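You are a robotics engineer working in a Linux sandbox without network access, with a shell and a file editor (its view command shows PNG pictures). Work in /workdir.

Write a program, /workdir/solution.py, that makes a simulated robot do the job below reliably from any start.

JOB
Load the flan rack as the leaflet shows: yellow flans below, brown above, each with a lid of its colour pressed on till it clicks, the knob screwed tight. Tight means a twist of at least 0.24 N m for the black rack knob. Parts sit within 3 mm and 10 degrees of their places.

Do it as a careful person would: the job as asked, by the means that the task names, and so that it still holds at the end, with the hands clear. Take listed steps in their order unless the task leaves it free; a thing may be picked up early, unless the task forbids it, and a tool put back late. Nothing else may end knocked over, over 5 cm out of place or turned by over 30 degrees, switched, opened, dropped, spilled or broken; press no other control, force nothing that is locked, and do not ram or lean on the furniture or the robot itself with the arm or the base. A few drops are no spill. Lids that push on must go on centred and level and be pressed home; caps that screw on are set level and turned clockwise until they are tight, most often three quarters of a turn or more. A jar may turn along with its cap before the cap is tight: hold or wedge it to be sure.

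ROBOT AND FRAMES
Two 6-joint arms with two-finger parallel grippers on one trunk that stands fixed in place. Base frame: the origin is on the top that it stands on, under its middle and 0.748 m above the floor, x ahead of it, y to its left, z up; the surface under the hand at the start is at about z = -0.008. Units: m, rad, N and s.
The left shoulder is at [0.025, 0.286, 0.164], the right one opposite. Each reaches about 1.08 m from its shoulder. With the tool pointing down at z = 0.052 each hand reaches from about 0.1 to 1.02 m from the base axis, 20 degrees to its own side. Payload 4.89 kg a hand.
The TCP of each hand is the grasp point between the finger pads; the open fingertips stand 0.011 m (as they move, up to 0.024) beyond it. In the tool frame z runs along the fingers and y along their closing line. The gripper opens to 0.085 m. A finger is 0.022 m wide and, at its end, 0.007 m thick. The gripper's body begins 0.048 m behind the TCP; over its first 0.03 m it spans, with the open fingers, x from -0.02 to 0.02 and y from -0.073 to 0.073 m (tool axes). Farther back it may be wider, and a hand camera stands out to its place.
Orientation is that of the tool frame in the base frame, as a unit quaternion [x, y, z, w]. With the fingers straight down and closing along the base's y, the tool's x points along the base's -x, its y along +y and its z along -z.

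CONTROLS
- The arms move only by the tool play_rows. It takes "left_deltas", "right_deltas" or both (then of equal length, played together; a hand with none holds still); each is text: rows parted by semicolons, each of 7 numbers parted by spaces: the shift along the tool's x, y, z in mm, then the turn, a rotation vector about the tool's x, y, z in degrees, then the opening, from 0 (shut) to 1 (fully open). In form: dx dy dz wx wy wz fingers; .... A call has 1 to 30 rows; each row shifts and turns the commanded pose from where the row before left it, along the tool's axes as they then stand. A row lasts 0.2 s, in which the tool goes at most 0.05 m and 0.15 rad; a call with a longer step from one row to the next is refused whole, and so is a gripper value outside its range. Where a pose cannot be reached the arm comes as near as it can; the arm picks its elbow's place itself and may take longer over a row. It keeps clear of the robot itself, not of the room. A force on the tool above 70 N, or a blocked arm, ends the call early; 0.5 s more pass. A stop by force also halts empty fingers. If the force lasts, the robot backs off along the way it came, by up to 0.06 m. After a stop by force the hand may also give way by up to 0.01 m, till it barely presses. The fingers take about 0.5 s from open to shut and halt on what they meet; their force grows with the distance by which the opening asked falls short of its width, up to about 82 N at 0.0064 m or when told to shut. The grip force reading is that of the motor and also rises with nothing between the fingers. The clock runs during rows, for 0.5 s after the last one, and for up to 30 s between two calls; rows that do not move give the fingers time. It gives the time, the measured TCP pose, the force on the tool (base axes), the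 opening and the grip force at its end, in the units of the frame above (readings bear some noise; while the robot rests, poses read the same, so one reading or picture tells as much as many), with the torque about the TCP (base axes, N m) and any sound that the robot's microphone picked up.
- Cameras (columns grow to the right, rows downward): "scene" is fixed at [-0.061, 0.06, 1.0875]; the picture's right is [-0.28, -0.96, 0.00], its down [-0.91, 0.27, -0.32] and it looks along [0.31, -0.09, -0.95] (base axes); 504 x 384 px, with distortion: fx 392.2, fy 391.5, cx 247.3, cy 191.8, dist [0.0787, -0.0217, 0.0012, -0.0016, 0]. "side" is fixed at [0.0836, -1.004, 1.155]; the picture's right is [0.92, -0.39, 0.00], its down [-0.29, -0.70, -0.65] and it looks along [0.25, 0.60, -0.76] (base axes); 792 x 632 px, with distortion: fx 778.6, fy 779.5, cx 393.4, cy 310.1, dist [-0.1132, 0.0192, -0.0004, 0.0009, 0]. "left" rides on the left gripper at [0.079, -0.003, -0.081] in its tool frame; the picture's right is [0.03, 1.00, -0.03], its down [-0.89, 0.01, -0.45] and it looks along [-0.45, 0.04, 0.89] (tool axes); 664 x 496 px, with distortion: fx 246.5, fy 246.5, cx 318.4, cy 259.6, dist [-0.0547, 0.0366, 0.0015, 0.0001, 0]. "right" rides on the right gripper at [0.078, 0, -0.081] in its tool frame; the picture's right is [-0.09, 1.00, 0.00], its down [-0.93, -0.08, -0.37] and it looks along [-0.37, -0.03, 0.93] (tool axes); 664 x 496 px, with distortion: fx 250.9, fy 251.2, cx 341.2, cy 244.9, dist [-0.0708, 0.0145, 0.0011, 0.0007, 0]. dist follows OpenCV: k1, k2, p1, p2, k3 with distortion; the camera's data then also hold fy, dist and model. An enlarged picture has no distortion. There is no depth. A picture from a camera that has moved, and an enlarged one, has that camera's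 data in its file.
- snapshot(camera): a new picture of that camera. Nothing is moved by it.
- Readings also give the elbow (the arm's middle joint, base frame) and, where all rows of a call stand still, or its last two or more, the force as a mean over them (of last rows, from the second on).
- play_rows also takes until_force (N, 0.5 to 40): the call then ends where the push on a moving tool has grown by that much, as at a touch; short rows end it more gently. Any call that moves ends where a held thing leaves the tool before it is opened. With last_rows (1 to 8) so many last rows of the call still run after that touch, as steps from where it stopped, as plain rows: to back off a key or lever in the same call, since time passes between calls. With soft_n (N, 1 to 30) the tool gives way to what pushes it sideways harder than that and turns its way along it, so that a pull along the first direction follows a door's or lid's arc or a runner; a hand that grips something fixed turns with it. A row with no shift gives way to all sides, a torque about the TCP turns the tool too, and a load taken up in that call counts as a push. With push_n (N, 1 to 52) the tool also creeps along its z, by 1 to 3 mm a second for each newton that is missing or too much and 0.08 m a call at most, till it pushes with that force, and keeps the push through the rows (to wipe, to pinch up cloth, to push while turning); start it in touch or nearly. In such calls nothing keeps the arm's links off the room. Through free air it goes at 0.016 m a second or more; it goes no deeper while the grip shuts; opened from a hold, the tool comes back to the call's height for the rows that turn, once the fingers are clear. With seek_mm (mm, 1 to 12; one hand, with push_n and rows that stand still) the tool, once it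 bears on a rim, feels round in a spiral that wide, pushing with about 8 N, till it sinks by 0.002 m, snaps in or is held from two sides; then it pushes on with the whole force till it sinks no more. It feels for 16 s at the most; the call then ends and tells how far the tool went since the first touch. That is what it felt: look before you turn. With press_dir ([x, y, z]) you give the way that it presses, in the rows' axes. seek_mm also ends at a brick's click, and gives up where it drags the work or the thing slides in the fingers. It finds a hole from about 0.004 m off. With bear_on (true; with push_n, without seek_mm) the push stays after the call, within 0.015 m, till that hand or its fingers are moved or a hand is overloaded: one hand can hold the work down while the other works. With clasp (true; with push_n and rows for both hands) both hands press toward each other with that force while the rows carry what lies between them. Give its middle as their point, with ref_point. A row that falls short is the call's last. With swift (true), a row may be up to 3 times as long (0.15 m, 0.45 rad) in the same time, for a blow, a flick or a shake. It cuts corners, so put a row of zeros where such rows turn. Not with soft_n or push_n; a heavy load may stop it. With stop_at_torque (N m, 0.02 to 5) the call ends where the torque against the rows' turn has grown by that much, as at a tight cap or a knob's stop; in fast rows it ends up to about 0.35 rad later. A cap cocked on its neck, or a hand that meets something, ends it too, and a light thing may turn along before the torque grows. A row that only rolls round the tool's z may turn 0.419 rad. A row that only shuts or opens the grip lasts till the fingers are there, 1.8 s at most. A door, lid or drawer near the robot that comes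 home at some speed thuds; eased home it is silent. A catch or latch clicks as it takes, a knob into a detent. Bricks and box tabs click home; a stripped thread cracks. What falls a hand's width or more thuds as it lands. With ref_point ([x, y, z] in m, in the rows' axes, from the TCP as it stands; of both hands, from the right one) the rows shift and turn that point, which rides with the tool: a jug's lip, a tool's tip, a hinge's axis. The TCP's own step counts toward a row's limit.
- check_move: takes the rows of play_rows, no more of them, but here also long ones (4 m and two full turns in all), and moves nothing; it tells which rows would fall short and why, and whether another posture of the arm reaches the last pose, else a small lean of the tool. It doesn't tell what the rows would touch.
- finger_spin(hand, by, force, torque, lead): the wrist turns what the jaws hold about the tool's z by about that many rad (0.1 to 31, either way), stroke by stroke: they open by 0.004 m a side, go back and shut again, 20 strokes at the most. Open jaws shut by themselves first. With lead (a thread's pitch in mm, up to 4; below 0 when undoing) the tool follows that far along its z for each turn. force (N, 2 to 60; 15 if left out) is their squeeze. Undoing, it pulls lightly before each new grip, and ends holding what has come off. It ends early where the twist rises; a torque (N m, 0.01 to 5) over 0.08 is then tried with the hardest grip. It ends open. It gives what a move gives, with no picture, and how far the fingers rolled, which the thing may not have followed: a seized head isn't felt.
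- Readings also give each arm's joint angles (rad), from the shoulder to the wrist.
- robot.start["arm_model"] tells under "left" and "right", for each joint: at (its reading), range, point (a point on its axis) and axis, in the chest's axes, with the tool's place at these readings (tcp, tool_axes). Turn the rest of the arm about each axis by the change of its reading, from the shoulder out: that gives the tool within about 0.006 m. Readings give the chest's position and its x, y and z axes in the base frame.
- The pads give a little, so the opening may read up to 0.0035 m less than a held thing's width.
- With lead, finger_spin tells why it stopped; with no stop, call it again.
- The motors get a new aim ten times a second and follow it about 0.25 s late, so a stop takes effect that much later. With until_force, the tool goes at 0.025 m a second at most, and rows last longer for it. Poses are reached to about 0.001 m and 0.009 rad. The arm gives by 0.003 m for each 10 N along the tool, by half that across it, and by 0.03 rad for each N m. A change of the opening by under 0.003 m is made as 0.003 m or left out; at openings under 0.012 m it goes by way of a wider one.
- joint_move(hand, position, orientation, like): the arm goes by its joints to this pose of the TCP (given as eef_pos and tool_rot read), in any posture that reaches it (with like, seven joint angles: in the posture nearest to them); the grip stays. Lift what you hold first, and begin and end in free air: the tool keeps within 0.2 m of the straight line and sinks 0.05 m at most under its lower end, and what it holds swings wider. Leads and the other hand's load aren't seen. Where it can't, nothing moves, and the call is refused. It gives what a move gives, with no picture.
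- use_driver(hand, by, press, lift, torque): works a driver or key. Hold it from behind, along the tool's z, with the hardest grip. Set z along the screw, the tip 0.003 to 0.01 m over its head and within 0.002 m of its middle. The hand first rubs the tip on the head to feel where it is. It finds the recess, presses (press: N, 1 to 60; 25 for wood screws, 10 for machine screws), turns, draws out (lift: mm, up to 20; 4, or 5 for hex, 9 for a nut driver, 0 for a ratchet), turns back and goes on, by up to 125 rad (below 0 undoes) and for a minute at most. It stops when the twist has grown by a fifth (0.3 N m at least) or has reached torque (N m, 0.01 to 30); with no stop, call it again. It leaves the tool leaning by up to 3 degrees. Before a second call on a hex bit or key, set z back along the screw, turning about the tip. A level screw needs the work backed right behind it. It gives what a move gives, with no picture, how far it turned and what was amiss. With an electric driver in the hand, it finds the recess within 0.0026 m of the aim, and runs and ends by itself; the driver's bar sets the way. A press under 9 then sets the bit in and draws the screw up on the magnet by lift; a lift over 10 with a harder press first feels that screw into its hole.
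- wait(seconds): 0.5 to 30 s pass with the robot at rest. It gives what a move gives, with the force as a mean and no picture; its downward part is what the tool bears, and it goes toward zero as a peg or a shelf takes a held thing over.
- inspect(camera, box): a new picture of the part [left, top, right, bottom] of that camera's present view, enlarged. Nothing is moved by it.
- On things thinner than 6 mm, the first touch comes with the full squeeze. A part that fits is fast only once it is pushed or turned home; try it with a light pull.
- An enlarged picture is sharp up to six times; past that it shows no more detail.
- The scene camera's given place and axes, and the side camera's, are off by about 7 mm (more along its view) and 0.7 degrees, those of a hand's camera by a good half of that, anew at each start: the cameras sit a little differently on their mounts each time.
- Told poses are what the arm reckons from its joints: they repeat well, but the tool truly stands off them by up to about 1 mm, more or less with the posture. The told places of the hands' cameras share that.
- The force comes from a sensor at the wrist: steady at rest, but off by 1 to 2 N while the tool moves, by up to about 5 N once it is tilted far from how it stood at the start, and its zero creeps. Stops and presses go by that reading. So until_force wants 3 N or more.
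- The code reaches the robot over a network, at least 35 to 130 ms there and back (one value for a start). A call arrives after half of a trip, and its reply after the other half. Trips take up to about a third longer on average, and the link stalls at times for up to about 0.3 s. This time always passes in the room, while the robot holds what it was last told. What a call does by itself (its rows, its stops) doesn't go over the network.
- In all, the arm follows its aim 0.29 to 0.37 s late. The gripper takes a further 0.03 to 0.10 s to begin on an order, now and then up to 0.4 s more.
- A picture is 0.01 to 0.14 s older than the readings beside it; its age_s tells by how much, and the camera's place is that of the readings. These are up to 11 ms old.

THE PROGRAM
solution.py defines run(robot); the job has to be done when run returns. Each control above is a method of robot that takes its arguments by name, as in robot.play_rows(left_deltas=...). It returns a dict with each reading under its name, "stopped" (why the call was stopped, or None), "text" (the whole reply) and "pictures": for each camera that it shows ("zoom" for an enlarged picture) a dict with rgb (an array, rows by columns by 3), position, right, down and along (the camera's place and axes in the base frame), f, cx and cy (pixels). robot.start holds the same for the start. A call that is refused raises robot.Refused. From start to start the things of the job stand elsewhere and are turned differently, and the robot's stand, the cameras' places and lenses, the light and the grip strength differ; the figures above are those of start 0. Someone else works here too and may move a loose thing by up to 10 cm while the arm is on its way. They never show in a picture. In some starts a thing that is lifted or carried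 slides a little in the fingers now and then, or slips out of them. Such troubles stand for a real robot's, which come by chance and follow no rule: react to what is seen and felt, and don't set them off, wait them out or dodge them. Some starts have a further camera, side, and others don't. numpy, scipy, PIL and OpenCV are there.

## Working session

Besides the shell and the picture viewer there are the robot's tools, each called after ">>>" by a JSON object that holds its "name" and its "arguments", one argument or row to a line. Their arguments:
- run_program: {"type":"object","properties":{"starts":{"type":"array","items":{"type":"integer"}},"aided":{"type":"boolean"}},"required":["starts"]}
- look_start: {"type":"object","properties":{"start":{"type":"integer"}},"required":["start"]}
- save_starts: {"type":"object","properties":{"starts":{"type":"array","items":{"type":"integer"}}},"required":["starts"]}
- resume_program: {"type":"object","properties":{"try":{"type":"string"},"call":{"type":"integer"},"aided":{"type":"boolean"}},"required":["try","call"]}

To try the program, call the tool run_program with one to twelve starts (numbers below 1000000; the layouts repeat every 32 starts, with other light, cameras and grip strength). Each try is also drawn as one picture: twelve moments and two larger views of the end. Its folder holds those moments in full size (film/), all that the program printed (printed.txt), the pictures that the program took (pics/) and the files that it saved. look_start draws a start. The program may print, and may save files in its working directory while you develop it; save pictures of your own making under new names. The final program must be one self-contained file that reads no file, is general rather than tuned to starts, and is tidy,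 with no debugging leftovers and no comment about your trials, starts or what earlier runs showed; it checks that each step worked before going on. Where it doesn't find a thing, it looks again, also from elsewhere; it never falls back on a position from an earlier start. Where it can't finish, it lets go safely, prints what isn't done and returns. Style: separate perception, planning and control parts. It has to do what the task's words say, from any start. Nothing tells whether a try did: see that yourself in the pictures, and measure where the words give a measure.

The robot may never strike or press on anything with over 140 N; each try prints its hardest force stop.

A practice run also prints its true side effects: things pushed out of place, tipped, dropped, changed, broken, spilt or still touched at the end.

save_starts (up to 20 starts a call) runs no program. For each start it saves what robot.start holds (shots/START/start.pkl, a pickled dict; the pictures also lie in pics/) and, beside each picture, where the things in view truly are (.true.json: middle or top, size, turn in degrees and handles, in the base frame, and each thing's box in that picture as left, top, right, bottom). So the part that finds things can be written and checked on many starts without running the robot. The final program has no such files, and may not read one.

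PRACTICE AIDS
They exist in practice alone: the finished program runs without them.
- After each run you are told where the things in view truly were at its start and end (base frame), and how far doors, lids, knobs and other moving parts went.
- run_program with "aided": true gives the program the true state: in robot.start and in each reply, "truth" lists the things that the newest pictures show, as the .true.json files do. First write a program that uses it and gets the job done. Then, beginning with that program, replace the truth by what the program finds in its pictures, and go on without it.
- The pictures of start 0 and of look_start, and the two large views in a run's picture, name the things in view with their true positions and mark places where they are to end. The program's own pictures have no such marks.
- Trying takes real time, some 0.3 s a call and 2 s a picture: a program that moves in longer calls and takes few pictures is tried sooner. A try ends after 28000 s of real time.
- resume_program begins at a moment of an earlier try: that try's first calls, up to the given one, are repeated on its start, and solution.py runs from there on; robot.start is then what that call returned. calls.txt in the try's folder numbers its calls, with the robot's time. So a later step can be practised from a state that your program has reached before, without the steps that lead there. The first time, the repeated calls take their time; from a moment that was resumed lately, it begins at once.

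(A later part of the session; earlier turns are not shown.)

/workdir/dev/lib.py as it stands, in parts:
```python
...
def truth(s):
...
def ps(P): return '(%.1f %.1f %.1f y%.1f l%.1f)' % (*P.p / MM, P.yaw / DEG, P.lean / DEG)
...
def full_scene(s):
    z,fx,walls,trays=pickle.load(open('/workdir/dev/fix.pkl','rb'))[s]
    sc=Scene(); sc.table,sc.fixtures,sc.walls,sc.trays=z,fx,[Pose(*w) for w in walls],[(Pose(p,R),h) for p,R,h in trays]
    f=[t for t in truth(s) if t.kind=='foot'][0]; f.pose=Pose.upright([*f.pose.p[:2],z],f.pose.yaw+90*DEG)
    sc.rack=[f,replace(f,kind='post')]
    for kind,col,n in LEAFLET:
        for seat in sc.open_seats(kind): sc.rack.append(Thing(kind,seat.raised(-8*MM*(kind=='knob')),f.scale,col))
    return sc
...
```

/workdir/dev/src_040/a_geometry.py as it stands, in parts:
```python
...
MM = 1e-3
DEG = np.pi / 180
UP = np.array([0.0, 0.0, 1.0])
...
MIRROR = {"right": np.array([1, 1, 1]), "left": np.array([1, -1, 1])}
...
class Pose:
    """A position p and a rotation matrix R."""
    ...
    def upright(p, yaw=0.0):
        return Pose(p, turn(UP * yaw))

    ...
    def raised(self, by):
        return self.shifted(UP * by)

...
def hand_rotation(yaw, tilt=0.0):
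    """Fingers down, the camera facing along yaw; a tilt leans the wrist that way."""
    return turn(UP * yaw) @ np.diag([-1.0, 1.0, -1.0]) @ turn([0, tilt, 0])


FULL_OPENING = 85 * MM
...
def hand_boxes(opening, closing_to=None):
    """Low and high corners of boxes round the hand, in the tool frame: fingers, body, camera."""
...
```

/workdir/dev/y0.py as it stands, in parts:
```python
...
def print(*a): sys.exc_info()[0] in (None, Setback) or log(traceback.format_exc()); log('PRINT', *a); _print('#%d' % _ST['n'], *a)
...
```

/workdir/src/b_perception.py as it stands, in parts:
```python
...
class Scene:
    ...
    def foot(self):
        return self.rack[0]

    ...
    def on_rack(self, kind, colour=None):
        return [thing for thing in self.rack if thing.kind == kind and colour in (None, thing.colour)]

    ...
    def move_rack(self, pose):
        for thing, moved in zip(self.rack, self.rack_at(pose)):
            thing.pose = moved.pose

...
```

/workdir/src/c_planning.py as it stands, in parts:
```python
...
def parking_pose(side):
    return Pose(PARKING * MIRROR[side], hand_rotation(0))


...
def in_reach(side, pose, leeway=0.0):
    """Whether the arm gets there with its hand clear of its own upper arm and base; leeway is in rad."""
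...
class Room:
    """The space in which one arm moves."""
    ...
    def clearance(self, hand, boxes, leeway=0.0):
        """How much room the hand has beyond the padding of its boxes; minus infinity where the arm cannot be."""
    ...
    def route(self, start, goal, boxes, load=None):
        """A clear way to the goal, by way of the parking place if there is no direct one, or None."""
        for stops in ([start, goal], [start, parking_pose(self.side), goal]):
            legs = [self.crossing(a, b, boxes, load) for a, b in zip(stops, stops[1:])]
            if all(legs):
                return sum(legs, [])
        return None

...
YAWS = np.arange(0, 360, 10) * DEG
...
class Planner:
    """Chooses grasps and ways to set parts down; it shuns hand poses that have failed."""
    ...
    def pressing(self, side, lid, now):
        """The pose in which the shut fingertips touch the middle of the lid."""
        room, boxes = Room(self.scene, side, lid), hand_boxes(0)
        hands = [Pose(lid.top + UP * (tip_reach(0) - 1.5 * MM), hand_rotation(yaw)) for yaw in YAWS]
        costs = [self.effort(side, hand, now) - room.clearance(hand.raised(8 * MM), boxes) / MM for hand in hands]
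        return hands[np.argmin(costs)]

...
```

View /workdir/runs/040_start1012/film.png

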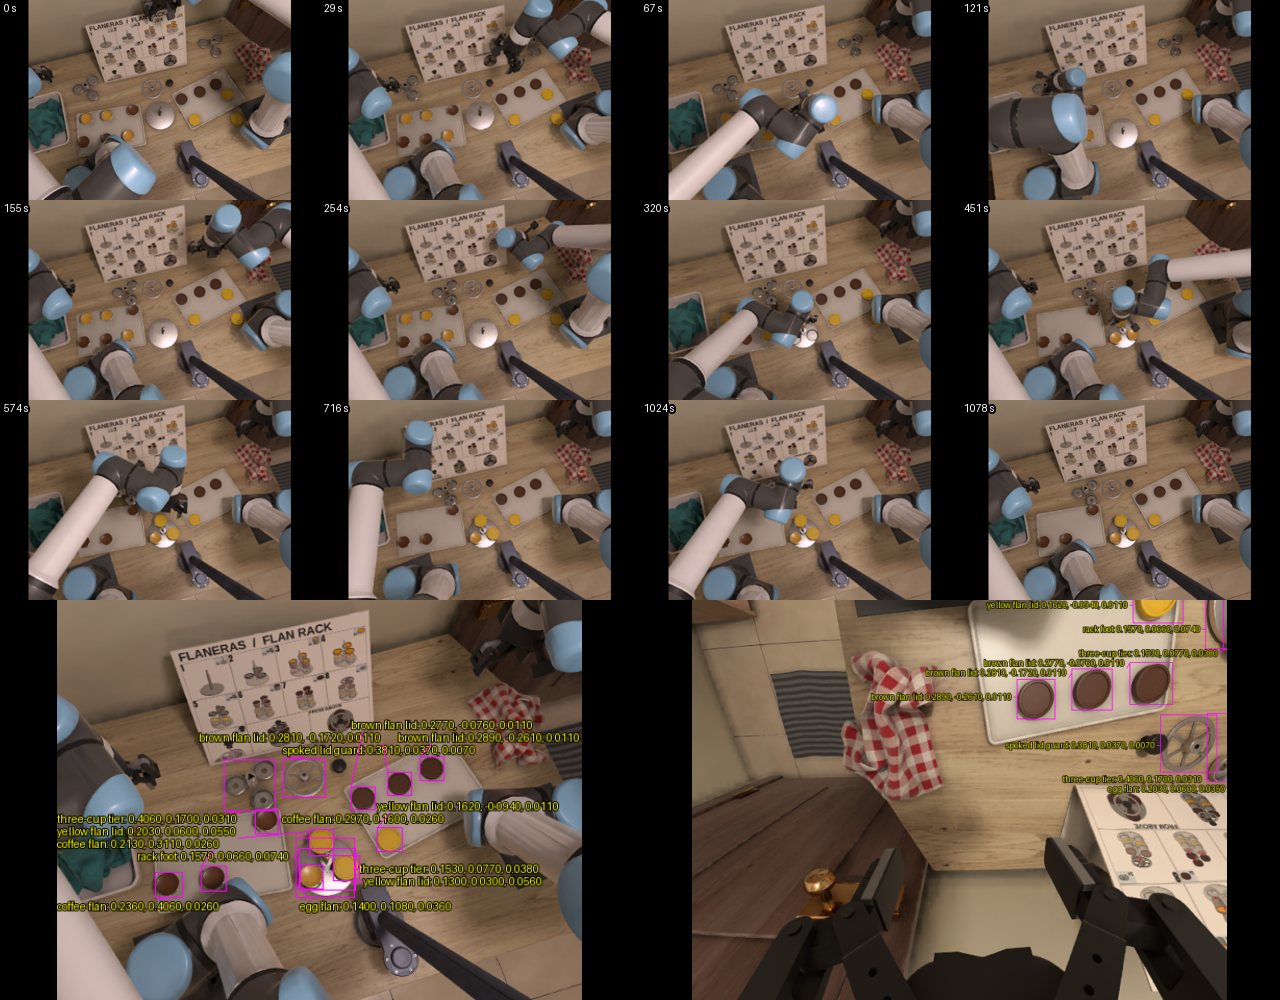

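```bash
cd /workdir/dev; cat lib.py | head -120; cat t73.py; cat ed.py
```

```text
import glob,pickle,json,sys,time,re
for _f in sorted(glob.glob('/workdir/src/*.py')): exec(compile(open(_f).read(),_f,'exec'))
np.set_printoptions(precision=2,suppress=True,linewidth=200)
def truth(s):
    T={}
    for f in glob.glob(f'/workdir/shots/{s%32}/pics/*.true.json'):
        for t in json.load(open(f))['things']: T[(t['name'],tuple(t['centre']))]=t
    out=[]
    sc=np.mean([t['size'][0]/.1349*.5+t['size'][2]/.1482*.5 for t in T.values() if t['name']=='rack foot'])
    for t in T.values():
        k=t['name'].split()[-1]; c='' if k not in('flan','lid') else 'yellow' if t['name'].split()[0] in('egg','yellow') else 'brown'
        out.append(Thing(k,Pose.upright([*t['centre'][:2],t['foot_top_z'][0]],t['yaw']*DEG),sc,c,t['tilt']))
    return out
def mont(ims,cols,w,out='/workdir/dev/m.png'):
    h=int(w*ims[0].shape[0]/ims[0].shape[1]); ims=[cv2.resize(i,(w,h),interpolation=cv2.INTER_AREA) for i in ims]
    while len(ims)%cols: ims.append(np.zeros_like(ims[0]))
    cv2.imwrite(out,np.vstack([np.hstack(ims[i:i+cols]) for i in range(0,len(ims),cols)])[:,:,::-1])
def logview(e,m=Pose()): return View(e['pic'],m,Pose(e['p'],Rotation.from_quat(e['q']).as_matrix()),e['w'])
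def draw(v,things,k=2,col=(255,0,0),others=None):
    im=cv2.resize(v.rgb,None,fx=k,fy=k,interpolation=cv2.INTER_CUBIC)
    for t in things:
        sh=t.shape_from(v.camera.p); P=t.pose.outward(sh.points*t.scale); F=sh.facing@t.pose.R.T
        ok=((v.camera.p-P)*F).sum(1)>=0
        ok&=v.sees(P,t,[o for o in (others or []) if o is not t])
        for u in (v.project(P)[ok]+.5)*k-.5:
            cv2.circle(im,(int(round(u[0])),int(round(u[1]))),0 if k<2 else 1,col,-1)
    return im
def survey(s,zoom=False):
    L=pickle.load(open(f'/workdir/runs/006_start{s}/log.pkl','rb')); C=pickle.load(open('/workdir/dev/cal6.pkl','rb'))
    return {side:[logview(e,Pose(*C[s,side][:2])) for e in L if e['side']==side and e['tag'].endswith('_z')==zoom] for side in('right','left')},(C[s,'right'][2]+C[s,'left'][2])/2
def unpack(t): return Thing(t[0], Pose(t[1], t[2]), *t[3:])
def ps(P): return '(%.1f %.1f %.1f y%.1f l%.1f)' % (*P.p / MM, P.yaw / DEG, P.lean / DEG)
class Pics:
    def __init__(s,run): s.L=pickle.load(open(glob.glob(f'/workdir/runs/{run}*/pics.pkl')[0] if '_' not in run else f'/workdir/runs/{run}/pics.pkl','rb'))
    def __len__(s): return len(s.L)
    def __getitem__(s,i):
        e=s.L[i]; p,R=e['told']
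        err=[x['err'] for x in s.L if x['side']==e['side']][-1]
        pic=dict(rgb=cv2.imdecode(np.frombuffer(e['png'],np.uint8),1),position=p,right=R[:,0],down=R[:,1],along=R[:,2],f=e['focal'][0],fy=e['focal'][1],cx=e['middle'][0]+.5,cy=e['middle'][1]+.5,dist=e['dist'])
        v=View(pic,Pose(*err),Pose(*e['hand']),e['w']); v.things=[unpack(t) for t in e['things']]; v.index=i; v.side=e['side']; return v
def label(im,t): cv2.putText(im,str(t),(8,im.shape[0]//14),0,im.shape[0]/450,(0,255,255),2); return im
def crop(v,ts,c,r,k=4):
    im=draw(v,ts,k,(0,255,0)); u=(v.project(c)+.5)*k; h=int(r*v.focal[0]/v.camera.inward(c)[2]*k)
    return cv2.getRectSubPix(im,(2*h,2*h),tuple(map(float,u)))
def surveys(pat='/workdir/runs/02[01]_*'):
    for f in sorted(glob.glob(pat)):
        s=int(re.search(r'start(\d+)',f)[1]); P=Pics(f.split('/')[-1]); z=float(re.search(r'STOCK table (\S+)',open(f+'/dev.txt').read())[1])*MM
        yield s,[P[i] for i in range(10)],z
    if '02[01]' in pat:
        for s in (15,17,19,21,24,29):
            V,z=survey(s); yield s,V['right']+V['left'],z
def ortho(V,z,step=2*MM,c=(0.38,0),half=(.42,.8)):
    g=ground_grid(np.array([*c,z]),half,step); best=np.zeros(g.shape[:2]); im=np.zeros((*g.shape[:2],3),np.uint8)
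    for v in V:
        w=unit(v.camera.p-g)[...,2]*v.sees(g); k=w>best; im[k]=sample(v.rgb,v.project(g))[k]; best=np.maximum(best,w)
    return g,im
def full_scene(s):
    z,fx,walls,trays=pickle.load(open('/workdir/dev/fix.pkl','rb'))[s]
    sc=Scene(); sc.table,sc.fixtures,sc.walls,sc.trays=z,fx,[Pose(*w) for w in walls],[(Pose(p,R),h) for p,R,h in trays]
    f=[t for t in truth(s) if t.kind=='foot'][0]; f.pose=Pose.upright([*f.pose.p[:2],z],f.pose.yaw+90*DEG)
    sc.rack=[f,replace(f,kind='post')]
    for kind,col,n in LEAFLET:
        for seat in sc.open_seats(kind): sc.rack.append(Thing(kind,seat.raised(-8*MM*(kind=='knob')),f.scale,col))
    return sc
def scene_at(run,k):
    txt=open(f'/workdir/runs/{run}/dev.txt').read(); P=Pics(run)
    m=list(re.finditer(r'  RACK .*\n(?:.*\n)*?  STOCK table (\S+) scale (\S+).*\n((?:      .*\n)+)',txt))[k]
    V=[P[int(i)] for i in re.findall(r' pic (\d+)',txt[:m.start()])[-10:]]
    sc=Scene(); sc.table=float(m[1])*MM; sc.find_fixtures(V)
    for r,c,kind,x,y,z,w in re.findall(r' ([R ]) (yellow |brown |unknown )?([a-z]+) \((\S+) (\S+) (\S+) y(\S+) l',m[3]):
        (sc.rack if r=='R' else sc.loose).append(Thing(kind,Pose.upright(np.array([x,y,z],float)*MM,float(w)*DEG),float(m[2]),c.strip()))
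    return sc,V
def hp(x,y,z,yaw,t): return Pose(np.array([x,y,z])*MM,hand_rotation(yaw*DEG,t*DEG))
from lib import *
sc,V=scene_at('039_start13',2)
room=Room(sc,'right'); goal=hp(250.2,84,100,-40,0)
path=room.route(parking_pose("right"),goal,hand_boxes(FULL_OPENING,0))
fine=[p for a,b in zip(path,path[1:]) for p in between(a,b,8*MM)]
for p in fine:
    c=room.clearance(p,hand_boxes(0))
    if c<10*MM: print(ps(p),'open %.1f shut %.1f'%(room.clearance(p,hand_boxes(FULL_OPENING))/MM,c/MM))
print([tuple((p.p/MM).round().astype(int).tolist()) for p in path[-9:]])
def sub(f,a,b,n=1):
    s=open(f).read(); assert s.count(a)>=1,(f,a); assert n==0 or s.count(a)==n,(f,a,s.count(a)); open(f,'w').write(s.replace(a,b))
A,B,C,D,J=['/workdir/src/'+n for n in('a_geometry.py','b_perception.py','c_planning.py','d_control.py','e_job.py')]
Y='/workdir/dev/y0.py'; W='/workdir/dev/wrap.py'
```

```bash
cd /workdir; sed -n '/^class Scene/,$p' src/b_perception.py
```

```text
class Scene:
    """What is known of the table: the rack with all that is on it, the loose parts and the fixtures."""

    PARTS = {"guard": 1, "tier": 2, "flan": 6, "lid": 6, "knob": 1}
    HALF_SIZE = (0.38, 0.62)
    # Seen from the leaflet's front edge: the back wall, the door on the right and the dresser on the left.
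    WALLS = [((0.165, 0, 0), 0), ((0.19, -0.46, 0), -62), ((0, 0.8, 0), 90)]
    # The kinds that are sought together, at what height over the table and on how fine a grid, in mm.
    SEARCHES = [(["guard"], 0, 1.8), (["tier"], 0, 1.8), (["flan", "lid"], 5, 1.8), (["knob"], 0, 1.4)]
    LEAST_SCORE = 0.38
    LEAST_IN_SEAT = {"guard": 0.3, "tier": 0.45, "flan": 0.33, "lid": 0.5, "knob": 0.33}
    PLAIN_ON_TABLE = {"guard": 0.55, "tier": 0.52, "flan": 0.58, "lid": 0.46, "knob": 0.65}

    def __init__(self):
        self.table, self.fixtures = 0.0, np.zeros((0, 3))
        self.rack, self.loose, self.trays, self.walls = [], [], [], []
        self.first_views, self.first_places, self.likely_places = [], [], None

    @property
    def middle(self):
        return np.array([0.38, 0.0, self.table])

    @property
    def foot(self):
        return self.rack[0]

    @property
    def post(self):
        return self.rack[1]

    @property
    def scale(self):
        return self.foot.scale

    def besides(self, *things):
        return [thing for thing in self.rack + self.loose if thing not in things]

    def on_rack(self, kind, colour=None):
        return [thing for thing in self.rack if thing.kind == kind and colour in (None, thing.colour)]

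    def from_post(self, point):
        return np.linalg.norm((point - self.foot.pose.p)[:2])

    def inside_rim(self, point):
        """How far a point lies inside the rim of a tray."""
        return max((np.min(half - np.abs(pose.inward(point)[:2])) for pose, half in self.trays), default=0)

    def ground(self, point):
        """The place under a point, on a tray's floor or on the table."""
        return np.array([*point[:2], self.table + (self.inside_rim(point) > 0) * TRAY_FLOOR * MM])

    def levels(self, thing):
        """The heights at which the thing may stand flat: on other things or in a seat, else on table, tray or rim."""
        point = thing.pose.p
        if point[2] - self.table > (9 if self.from_post(point) < self.foot.radius else 16) * MM:
            seats = [seat for seat in self.open_seats(thing.kind) if 1.5 * MM < seat.gap(thing.pose)[0] < 7 * MM]
            return np.array([pose.p[2] for pose in (thing.pose, *seats)])
        if len(self.trays) == 2 and abs(self.inside_rim(point)) > 20 * MM:
            return self.ground(point)[2:]
        return self.table + np.array([0, TRAY_FLOOR, TRAY_RIM - 0.7]) * MM

    def open_seats(self, kind):
        """The poses on the rack that wait for a part of this kind."""
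        tiers, size = self.on_rack("tier"), self.scale * MM
        if kind == "flan":
            seats = [tier.pose @ Pose(cup * size) for tier in tiers[-1:] for cup in CUPS + UP * CUP_FLOOR]
        elif kind == "lid":
            seats = [flan.pose.raised((FLAN_HEIGHT - LID_OVERLAP) * size) for flan in self.on_rack("flan")]
        else:
            height = THREAD_START if kind == "knob" else TIER_SEAT + len(tiers) * TIER_HEIGHT
            seats = [self.foot.pose @ Pose.upright(UP * height * size, 30 * DEG * (kind == "guard"))]
        return [seat for seat in seats if all(seat.gap(thing.pose)[0] > 0.02 for thing in self.on_rack(kind))]

    def adopt(self, thing):
        """Counts a loose thing to the rack if it sits in an open seat; the knob may be any way down its thread."""
        for seat in self.open_seats(thing.kind):
            off = seat.inverse() @ thing.pose
            twist = wrap(off.yaw, thing.shape.period) if thing.shape.period else 0.0
            if (np.hypot(*off.p[:2]) < 3.5 * MM and off.lean < 7 * DEG and abs(twist) < 7 * DEG
                    and (-12 if thing.kind == "knob" else -5) * MM < off.p[2] < 5 * MM):
                play = off.p * {"flan": (1, 1, 0), "lid": (1, 1, 0), "knob": UP}.get(thing.kind, 0)
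                thing.pose = seat @ Pose.upright(play, off.yaw)
                self.loose.remove(thing)
                self.rack.append(thing)
                return True
        return False

    # ---- keeping up with things from close by

    def match(self, thing, views, others):
        thing = replace(thing, scale=self.scale)
        if thing.overturned:
            return locate_freely(thing, views, others)
        return locate(thing, self.levels(thing), views, others)

    def follow(self, thing, view, earlier=()):
        """Updates the thing's pose from a new view, and from earlier ones too if it has not moved since."""
        others = self.besides(thing)
        found = self.match(thing, [view], others)
        if thing.kind in ("lid", "knob") and found.score < 0.75:
            flipped = self.match(found.flipped(), [view], others)
            if flipped.score > max(found.score + 0.05, 0.55):
                found = flipped
        if found.score < self.LEAST_SCORE + (0.14 if np.linalg.norm(found.centre - thing.centre) > 10 * MM else 0):
            raise Setback(f"the {thing} is not where it was")
        if earlier and found.pose.lean > DEG and found.pose.near(thing.pose, 4 * MM, 5 * DEG):
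            found, = fit([found], [*earlier, view], slack(2, 2, 3, 2, 0.005), others, 1 * MM)
        thing.pose, thing.scale = found.pose, found.scale

    def follow_rack(self, views, others=()):
        moved = fit(self.rack, views, slack(2, 0, 0, 2 if self.on_rack("tier") else 0.3), others, 2.5 * MM)
        if moved[0].score < 0.27:
            raise Setback("the rack is not where it was")
        self.move_rack(moved[0].pose)

    def rack_at(self, pose):
        foot = self.foot.pose
        return [thing.at(thing.pose.turned(UP * (pose.yaw - foot.yaw), foot.p).shifted(pose.p - foot.p))
                for thing in self.rack]

    def move_rack(self, pose):
        for thing, moved in zip(self.rack, self.rack_at(pose)):
            thing.pose = moved.pose

    def follow_flan(self, flan, view, others):
        """Finds where a flan sits within the play of its cup."""
        flan.pose = fit([flan], [view], slack(0.7, 0), [*self.besides(flan), *others], 1.5 * MM)[0].pose

    def follow_knob(self, knob, view):
        """Finds how far down its thread the knob is."""
        heights = (THREAD_START - np.arange(0, 12, 2)) * self.scale * MM
        guesses = [knob.at(self.foot.pose.raised(height)) for height in heights]
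        found = best(fit([guess], [view], slack(0.3, 1, scale=0.005), blur=1 * MM)[0] for guess in guesses)
        if found.score < self.LEAST_SCORE:
            self.rack.remove(knob)
            raise Setback("the knob is not on its thread")
        knob.pose = found.pose

    def check_around(self, point, view):
        """Makes sure that the loose parts in plain sight round a point have stayed in their places."""
        for thing in self.loose:
            others = self.besides(thing)
            if np.linalg.norm(thing.pose.p - point) < 0.2 and view.sees(thing.surface(), None, others).mean() > 0.8:
                if fit([thing], [view], slack(2, 2, 3, 2), others)[0].score < 0.3:
                    raise Setback(f"the {thing} is not where it was")

    # ---- finding everything anew

    def find_rack(self, views):
        """Finds the rack roughly, from views of the whole table."""
        if not self.on_rack("tier"):
            guess = scan(views, "foot", self.middle, self.HALF_SIZE, 2 * MM)
            foot, = fit(guess, views, slack(4, 0, scale=0.03), blur=3 * MM)
            self.rack = [foot, replace(foot, kind="post")]
        else:
            freedom = slack(3, 0, 0, 5)
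            foot = fit(self.rack, views, freedom, blur=3 * MM)[0]
            if foot.score < self.LEAST_SCORE + 0.1:
                places = scan(views, "foot", foot.pose.p, 0.2, 2 * MM, self.scale, 2)
                poses = [Pose.upright(place.pose.p, yaw * DEG) for place, yaw in product(places, range(0, 360, 12))]
                foot = best([foot, *(fit(self.rack_at(pose), views, freedom, blur=3 * MM)[0] for pose in poses)])
        if foot.score < self.LEAST_SCORE:
            raise Setback("the rack is not in sight")
        self.move_rack(foot.pose)

    def measure_rack(self, views):
        """Finds the rack exactly; while it is bare, which way the post's flats face and the size of the set.

        The flats are so narrow that what is left of the camera's offset has to be taken out on the way.
        """
        if self.on_rack("tier"):
            self.follow_rack(views)
            self.drop_unseated(views)
            return
        freedom = slack(1.5, 0.5, 0, 20, 0.01)
        for _ in range(3):
            trials = [fit(self.rack_at(Pose.upright(self.foot.pose.p, yaw)), views, freedom, blur=1 * MM)
                      for yaw in np.arange(0, 120, 20) * DEG]
            self.rack = fit(max(trials, key=lambda things: things[0].score), views, freedom, blur=0.5 * MM)
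            offsets = [(self.foot.pose.p - fit(self.rack, [view], slack(1, 1), blur=1 * MM)[0].pose.p) @ view.camera.R
                       for view in views]
            for view in views:
                view.camera = view.camera @ Pose(np.mean(offsets, 0))
        self.move_rack(self.foot.pose.levelled(self.table))

    def drop_unseated(self, views):
        """No longer counts open flans to the rack that have been knocked out of their cups."""
        for flan, seat in product(self.on_rack("flan"), self.open_seats("lid")):
            if (np.linalg.norm(seat.p - flan.top) < 0.02
                    and fit([flan], views, slack(1, 1), self.besides(flan))[0].score < self.LEAST_IN_SEAT["flan"]):
                self.rack.remove(flan)

    def find_fixtures(self, views):
        """Finds the leaflet's stand, which tells where the walls are, the basket with its heap, and the trays."""
        leaflet, = scan(views, "leaflet", self.middle + [0.17, 0, 0], (0.2, 0.45), 4 * MM)
        front = Pose.upright(leaflet.pose.p, wrap(leaflet.pose.yaw, np.pi))
        stand = best(fit([leaflet.at(front @ Pose([0, y * MM, 0]))], views, slack(8, 0, 0, 2), blur=3 * MM)[0]
                     for y in (-16, 0, 16)).pose
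        basket, = scan(views, "basket", stand.outward([-0.115, 0.505, 0]), (0.24, 0.2), 4 * MM)
        trays = [tray for tray in scan(views, "tray", self.middle, self.HALF_SIZE, 4 * MM, count=3)
                 if tray.score > 0.3 and tray.pose.gap(basket.pose)[0] > 0.12]
        self.trays = [rim_outline(views, tray) for tray in trays[:2]]
        points = [rim_points(*tray, [(0, TRAY_RIM), (4, TRAY_RIM), (7, TRAY_FLOOR + 1)]) for tray in self.trays]
        points.append(rim_points(*rim_outline(views, basket), [(3, 35), (0, 56), (25, 75), (50, 90), (75, 90)]))
        face = [line((0.57 * z, -216, z), (0.57 * z, 216, z), spacing=15) for z in range(0, 275, 15)]
        sides = [line((0.57 * z, y, z), (160, y, z), spacing=8) for z in range(0, 275, 8) for y in (-216, 216)]
        wall_box = [line((125, -400, z), (125, 30, z), spacing=15) for z in range(580, 750, 20)]
        self.fixtures = np.vstack([*points, stand.outward(np.vstack(face + sides + wall_box)[:, :3] * MM)])
        self.walls = [stand @ Pose.upright(place, facing * DEG) for place, facing in self.WALLS]

    def missing(self, kind):
        return self.PARTS[kind] - sum(thing.kind == kind for thing in self.besides())

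    def doubtful(self, kind):
        """The loose parts of a kind that were not plainly seen, the weakest last."""
        things = [thing for thing in self.loose if thing.kind == kind and thing.score < self.PLAIN_ON_TABLE[kind]]
        return sorted(things, key=lambda thing: -thing.score)

    def is_sought(self, kind):
        return bool(self.missing(kind) or self.doubtful(kind))

    def narrow_search(self, views):
        """Parts are only where they were or where something has changed; tells whether these views show where."""
        if not (self.first_views and views[0].camera.near(self.first_views[0].camera, 10 * MM, 3 * DEG)):
            return False
        grid = ground_grid(self.middle + UP * 20 * MM, self.HALF_SIZE, 2 * MM)
        self.likely_places = np.vstack([changed_places(views, self.first_views, grid), *self.first_places])
        return True

    def is_likely(self, point):
        return self.likely_places is None or np.hypot(*(self.likely_places - point)[:, :2].T).min() < 8 * MM

    def find_parts(self, views):
        """Looks for all parts that are missing; flans and lids look alike, so the better match goes first."""
        narrowed = self.narrow_search(views)
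        for kinds, level, step in self.SEARCHES:
            centre = self.middle + UP * level * MM
            guesses = [guess for kind in kinds if self.missing(kind)
                       for guess in scan(views, kind, centre, self.HALF_SIZE, step * MM, self.scale, 16)
                       if guess.score > 0.35 and (not narrowed or self.is_likely(guess.pose.p))]
            for guess in sorted(guesses, key=lambda guess: -guess.score):
                if self.missing(guess.kind) and self.is_vacant(guess.pose.p):
                    self.examine(guess, steep_views(views, guess))
        if not self.first_views:
            self.first_views, self.first_places = views, [thing.centre for thing in self.besides()]

    def is_vacant(self, point, ignored=()):
        """Whether a part that has not been found yet may lie at a point."""
        column = point + UP * np.arange(4)[:, None] * 5 * MM
        return (all(wall.inward(point)[0] < -0.03 for wall in self.walls)
                and all(np.hypot(*(point * mirror - SHOULDER)[:2]) > 0.11 for mirror in MIRROR.values())
                and all(thing.distances(column).min() > 5 * MM for thing in self.besides(*ignored)))

    def examine(self, guess, views):
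        """Takes a guess among the loose parts if its edges bear it out."""
        guess = guess.at(Pose(self.ground(guess.pose.p), guess.pose.R))
        flat, = fit([guess], views, slack(3, 0, 0, 5), self.rack, 3 * MM)
        free, = fit([guess], views, slack(4, 5, 8, 5), self.rack, 3 * MM)
        thing = free if free.score > flat.score + 0.08 and free.pose.p[2] > self.table - 2 * MM else flat
        if thing.kind in ("flan", "lid"):
            thing.colour = colour_of(thing, views)
        if thing.score > self.LEAST_SCORE:
            self.loose.append(thing)

    def find_in_seats(self, views, kind, colour):
        """Looks whether a part that is not plainly on the table lies in an open seat, maybe askew."""
        for seat in self.open_seats(kind):
            thing = locate(Thing(kind, seat, self.scale, colour), seat.p[2:], views, self.rack)
            if thing.score > self.LEAST_IN_SEAT[kind] and self.is_sought(kind):
                self.take_in(thing)

    def find_astray(self, views, kind, colour):
        """Looks whether a round part that is not plainly elsewhere has come to rest anywhere on the rack."""
        def is_free(thing):
            return (self.from_post(thing.centre) < self.foot.radius + 10 * MM
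                    and all(other.distances([thing.centre])[0] > 3 * MM for other in self.rack))

        if kind not in ROUND_PARTS or not self.is_sought(kind):
            return
        part, guesses = Thing(kind, Pose(), self.scale, colour), []
        rests = [thing.top for thing in [self.foot, *self.rack[-4:]] if thing.kind in ("foot", "flan", "lid")]
        rests += [seat.p + UP * 3 * MM for seat in self.open_seats("flan")]
        for level, lean in product({round(rest[2], 3) for rest in rests}, (0, *ROUND_PARTS[kind][-1])):
            matches = sweep(views, part, lean * DEG, self.foot.pose.levelled(level).p, 64 * MM)
            guesses += islice(filter(is_free, matches), 2)
        found = best([part, *filter(is_free, (locate_freely(guess, views, self.rack) for guess in guesses))])
        if found.score > max(self.LEAST_IN_SEAT[kind], 0.43):
            self.loose = [thing for thing in self.loose if np.linalg.norm(thing.centre - found.centre) > 25 * MM]
            self.take_in(found)

    def take_in(self, thing):
        """Takes a part found on the rack for a missing one, else for the most doubtful one."""
        if not self.missing(thing.kind):
            self.loose.remove(self.doubtful(thing.kind)[-1])
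        self.loose.append(thing)
        self.adopt(thing)

    def find_overturned(self, views, kind):
        """Looks whether a round part that was not plainly seen lies on its side or upside down."""
        def is_free(thing):
            return self.is_likely(thing.centre) and self.is_vacant(self.ground(thing.centre), unsure)

        if kind not in ROUND_PARTS or not self.is_sought(kind):
            return
        unsure = [thing for other in ROUND_PARTS for thing in self.doubtful(other)]
        part, guesses = Thing(kind, Pose(), self.scale), []
        for lean in ROUND_PARTS[kind][-1]:
            matches = sweep(views, part, lean * DEG, self.middle + UP * 3 * MM, self.HALF_SIZE)
            guesses += islice(filter(is_free, matches), 5)
        found = best([part, *(fit([guess], steep_views(views, guess), slack(4, 4, 8, 10), self.rack, 3 * MM)[0]
                              for guess in guesses)])
        mistaken = [thing for thing in unsure if np.linalg.norm(thing.centre - found.centre) < 20 * MM]
        if not self.missing(kind) and all(thing.kind != kind for thing in mistaken):
            mistaken += self.doubtful(kind)[-1:]
        if found.score > max([0.48, *(thing.score for thing in mistaken)]) + 0.04:
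            self.loose = [thing for thing in self.loose if thing not in mistaken]
            colours = [thing.colour for thing in self.besides() if thing.kind == kind]
            self.loose.append(replace(found, colour=min("yellow", "brown", key=colours.count) if colours else ""))
```

```bash
cd /workdir/dev; export OMP_NUM_THREADS=1 OPENBLAS_NUM_THREADS=1; cat > t80.py <<'E'
from lib import *
sc=full_scene(20)
print(ps(sc.foot.pose))
sc.move_rack(Pose.upright([.157,.066,sc.table],-7*DEG))
sc.rack=sc.rack[:9]
for t in sc.rack: print(t,ps(t.pose))
for lid in sc.on_rack('lid'):
  for side in MIRROR:
    pl=Planner(sc); hand=pl.pressing(side,lid,parking_pose(side))
    room=Room(sc,side)
    r=room.route(parking_pose(side),hand.raised(20*MM),hand_boxes(FULL_OPENING,0))
    print(side,ps(hand),'clear shut %.1f swept %.1f'%(Room(sc,side,lid).clearance(hand.raised(8*MM),hand_boxes(0))/MM,room.clearance(hand.raised(20*MM),hand_boxes(FULL_OPENING,0))/MM),in_reach(side,hand),r is not None)
    print('   ',[ (int(round(y/DEG)), int(max(Room(sc,side,lid).clearance(Pose(hand.p+UP*8*MM,hand_rotation(y)),hand_boxes(0))/MM,-99))) for y in YAWS[::2]])
E
python t80.py; for i in $(seq 0 31); do echo -n ""; done; python - <<'E'
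import sys; sys.path.insert(0,'/workdir/dev')
from lib import *
print(np.array([[t.pose.p[:2] for t in truth(s) if t.kind=='foot'][0] for s in range(32)]).T)
E
```

```text
(239.0 49.0 -1.7 y-8.0 l0.0)
foot (157.0 66.0 -1.7 y-7.0 l0.0)
post (157.0 66.0 -1.7 y-7.0 l0.0)
tier (157.0 66.0 10.1 y-7.0 l0.0)
yellow flan (202.1 60.5 14.1 y-7.0 l0.0)
yellow flan (139.2 107.9 14.1 y-7.0 l0.0)
yellow flan (129.6 29.7 14.1 y-7.0 l0.0)
yellow lid (202.1 60.5 48.8 y-7.0 l0.0)
yellow lid (139.2 107.9 48.8 y-7.0 l0.0)
yellow lid (129.6 29.7 48.8 y-7.0 l0.0)
right (202.1 60.5 83.7 y0.0 l180.0) clear shut 9.1 swept 15.3 True True
    [(0, 9), (20, 9), (40, 0), (60, -12), (80, -16), (100, -16), (120, -3), (140, 7), (160, 9), (180, 9), (200, 9), (220, 0), (240, -99), (260, -16), (280, -16), (300, -3), (320, 7), (340, 9)]
left (202.1 60.5 83.7 y0.0 l180.0) clear shut 9.1 swept 15.3 True True
    [(0, 9), (20, 9), (40, 0), (60, -12), (80, -16), (100, -16), (120, -99), (140, -99), (160, 9), (180, 9), (200, 9), (220, 0), (240, -12), (260, -16), (280, -16), (300, -3), (320, 7), (340, 9)]
right (139.2 107.9 83.7 y0.0 l180.0) clear shut -inf swept -inf True False
    [(0, -99), (20, -99), (40, -99), (60, -99), (80, -99), (100, -99), (120, -99), (140, -99), (160, -99), (180, -99), (200, -99), (220, -99), (240, -99), (260, -99), (280, -99), (300, -99), (320, -99), (340, -99)]
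left (139.2 107.9 83.7 y0.0 l180.0) clear shut 9.1 swept 10.7 True True
    [(0, -12), (20, -16), (40, -16), (60, -3), (80, 6), (100, 9), (120, -99), (140, -99), (160, 0), (180, -12), (200, -16), (220, -16), (240, -3), (260, 6), (280, 9), (300, 9), (320, 9), (340, 0)]
right (129.6 29.7 83.7 y0.0 l180.0) clear shut -inf swept -inf True False
    [(0, -99), (20, -99), (40, -99), (60, -99), (80, -99), (100, -99), (120, -99), (140, -99), (160, -99), (180, -99), (200, -99), (220, -99), (240, -99), (260, -99), (280, -99), (300, -99), (320, -99), (340, -99)]
left (129.6 29.7 83.7 y0.0 l180.0) clear shut 9.1 swept 15.6 True True
    [(0, -11), (20, -9), (40, 0), (60, 9), (80, 9), (100, 0), (120, -99), (140, -16), (160, -16), (180, -3), (200, 6), (220, 9), (240, 9), (260, 9), (280, 0), (300, -12), (320, -16), (340, -16)]
[[ 0.2   0.31  0.27  0.28  0.3   0.23  0.26  0.3   0.29  0.3   0.28  0.28  0.28  0.27  0.26  0.29  0.3   0.25  0.27  0.3   0.24  0.32  0.24  0.25  0.29  0.29  0.31  0.29  0.32  0.27  0.29  0.23]
 [-0.09 -0.02 -0.11 -0.06  0.07 -0.02  0.01 -0.02 -0.06  0.05  0.03  0.03  0.01  0.05 -0.03 -0.02 -0.06 -0.03  0.04 -0.03  0.05 -0.01 -0.09 -0.05 -0.08 -0.03  0.05  0.02 -0.04 -0.11  0.    0.03]]
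```

```bash
cd /workdir/dev; ls; grep -l "class Fake\|class Dry" *.py; sed -n '/^class Pose/,/^def between/p' ../src/a_geometry.py | head -90; sed -n '/^class Thing/,$p' ../src/a_geometry.py
```

```text
a.txt
b.txt
base0.py
build.py
cal0.py
cal6.pkl
corr8.pkl
ctx.sh
ds.py
e1.py
e2.py
e3.py
e4.py
e5.py
e6.py
e7.py
e8.py
ed.py
exp.py
fix.pkl
lib.py
m.png
m0.png
m1.png
m2.png
meas.py
meas2.py
meas3.py
mont.py
o0.txt
o1.txt
picks.pkl
sc0.png
sc1.png
sc2.png
sc3.png
showlog.py
sp.py
sq.py
sr.py
src_021
src_028
src_034
src_037
src_040
summ.py
summ2.py
t1.py
t10.py
t11.py
t12.py
t13.py
t14.py
t15.py
t16.py
t17.py
t18.py
t19.py
t2.py
t20.py
t21.py
t22.py
t23.py
t23a.txt
t23b.txt
t24.py
t25.py
t26.py
t27.py
t28.py
t28a.txt
t28b.txt
t29.py
t3.py
t30.py
t31.py
t31_0.npy
t31_1.npy
t32.py
t33.py
t34.py
t35.py
t36.py
t37.py
t38.py
t39.py
t4.py
t40.py
t41.py
t42.py
t43.py
t44.py
t44b.py
t45.py
t46.py
t47.py
t48.py
t49.py
t5.py
t50.py
t6.py
t60.py
t61.py
t62.py
t63.py
t64.py
t65.py
t66.py
t7.py
t70.py
t71.py
t72.py
t73.py
t8.py
t80.py
t9.py
tw.sh
walls.pkl
wrap.py
x0.py
x1.py
x2.py
x3.py
x4.py
x5.py
x6.py
x7.py
x8.py
x9.py
y0.py
y1.py
y2.py
y3.py
class Pose:
    """A position p and a rotation matrix R."""

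    def __init__(self, p=(0, 0, 0), R=None):
        self.p = np.array(p, float)
        self.R = np.eye(3) if R is None else np.array(R, float)

    @staticmethod
    def upright(p, yaw=0.0):
        return Pose(p, turn(UP * yaw))

    def __matmul__(self, other):
        return Pose(self.p + self.R @ other.p, self.R @ other.R)

    def inverse(self):
        return Pose(-self.p @ self.R, self.R.T)

    def outward(self, points):
        return np.asarray(points) @ self.R.T + self.p

    def inward(self, points):
        return (np.asarray(points) - self.p) @ self.R

    def shifted(self, by):
        return Pose(self.p + by, self.R)

    def raised(self, by):
        return self.shifted(UP * by)

    def levelled(self, height):
        return Pose.upright([*self.p[:2], height], self.yaw)

    def drawn_back(self, by):
        return self.shifted(-self.R[:, 2] * by)

    def turned(self, vector, about):
        R = turn(vector)
        return Pose(about + R @ (self.p - about), R @ self.R)

    def toward(self, other, share):
        return Pose(self.p + (other.p - self.p) * share, self.R @ turn(turn_vector(self.R.T @ other.R) * share))

    def gap(self, other):
        """Distance and angle to another pose."""
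        return np.linalg.norm(other.p - self.p), np.linalg.norm(turn_vector(self.R.T @ other.R))

    def near(self, other, distance, angle):
        return bool(np.all(np.less(self.gap(other), (distance, angle))))

    @property
    def yaw(self):
        return np.arctan2(self.R[1, 0] - self.R[0, 1], self.R[0, 0] + self.R[1, 1])

    @property
    def lean(self):
        return np.arccos(np.clip(self.R[2, 2], -1, 1))


def between(start, goal, stride=45 * MM):
class Thing:
    """A thing in the room; its pose is that of the middle of its underside."""
    kind: str
    pose: Pose
    scale: float = 1.0
    colour: str = ""
    score: float = 0.0
    fastened: bool = False

    @property
    def shape(self):
        return SHAPES[self.kind]

    @property
    def solids(self):
        return self.shape.solids * self.scale

    @property
    def height(self):
        return self.solids[:, 4].max()

    @property
    def radius(self):
        return (np.hypot(*self.solids[:, :2].T) + self.solids[:, 2]).max()

    @property
    def top(self):
        return self.pose.outward(UP * self.height)

    @property
    def centre(self):
        return (self.pose.p + self.top) / 2

    @property
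    def overturned(self):
        return self.kind in ROUND_PARTS and self.pose.lean > 55 * DEG

    def at(self, pose):
        return replace(self, pose=pose)

    def flipped(self):
        return self.at(self.pose.turned(self.pose.R[:, 1] * np.pi, self.centre))

    def resting(self, ground, yaw=0.0, lean=0.0):
        """The thing lying on a point of the ground, its top leaning toward yaw."""
        turned = self.at(Pose(R=turn(UP * yaw) @ turn([0, lean, 0])))
        return turned.at(turned.pose.shifted(ground - [*turned.centre[:2], turned.bottom]))

    @property
    def bottom(self):
        """The height of its lowest point."""
        _, _, radius, low, high = self.solids.T
        rise = self.pose.R[2, 2]
        return self.pose.p[2] + (np.minimum(low * rise, high * rise) - radius * np.sin(self.pose.lean)).min()

    def shape_from(self, eye):
        return outline(self.kind, self.pose.inward(eye) / self.scale / MM) if self.overturned else self.shape

    def surface(self):
        return self.pose.outward(self.shape.surface * self.scale)

    def distances(self, points):
        """From each point to the nearest of its solids."""
        local = self.pose.inward(points)[:, None]
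        x, y, radius, bottom, top = self.solids.T
        across = np.hypot(local[..., 0] - x, local[..., 1] - y) - radius
        along = np.maximum(bottom - local[..., 2], local[..., 2] - top)
        return np.hypot(np.maximum(across, 0), np.maximum(along, 0)).min(1)

    def __str__(self):
        return f"{self.colour} {self.kind}".strip()
```

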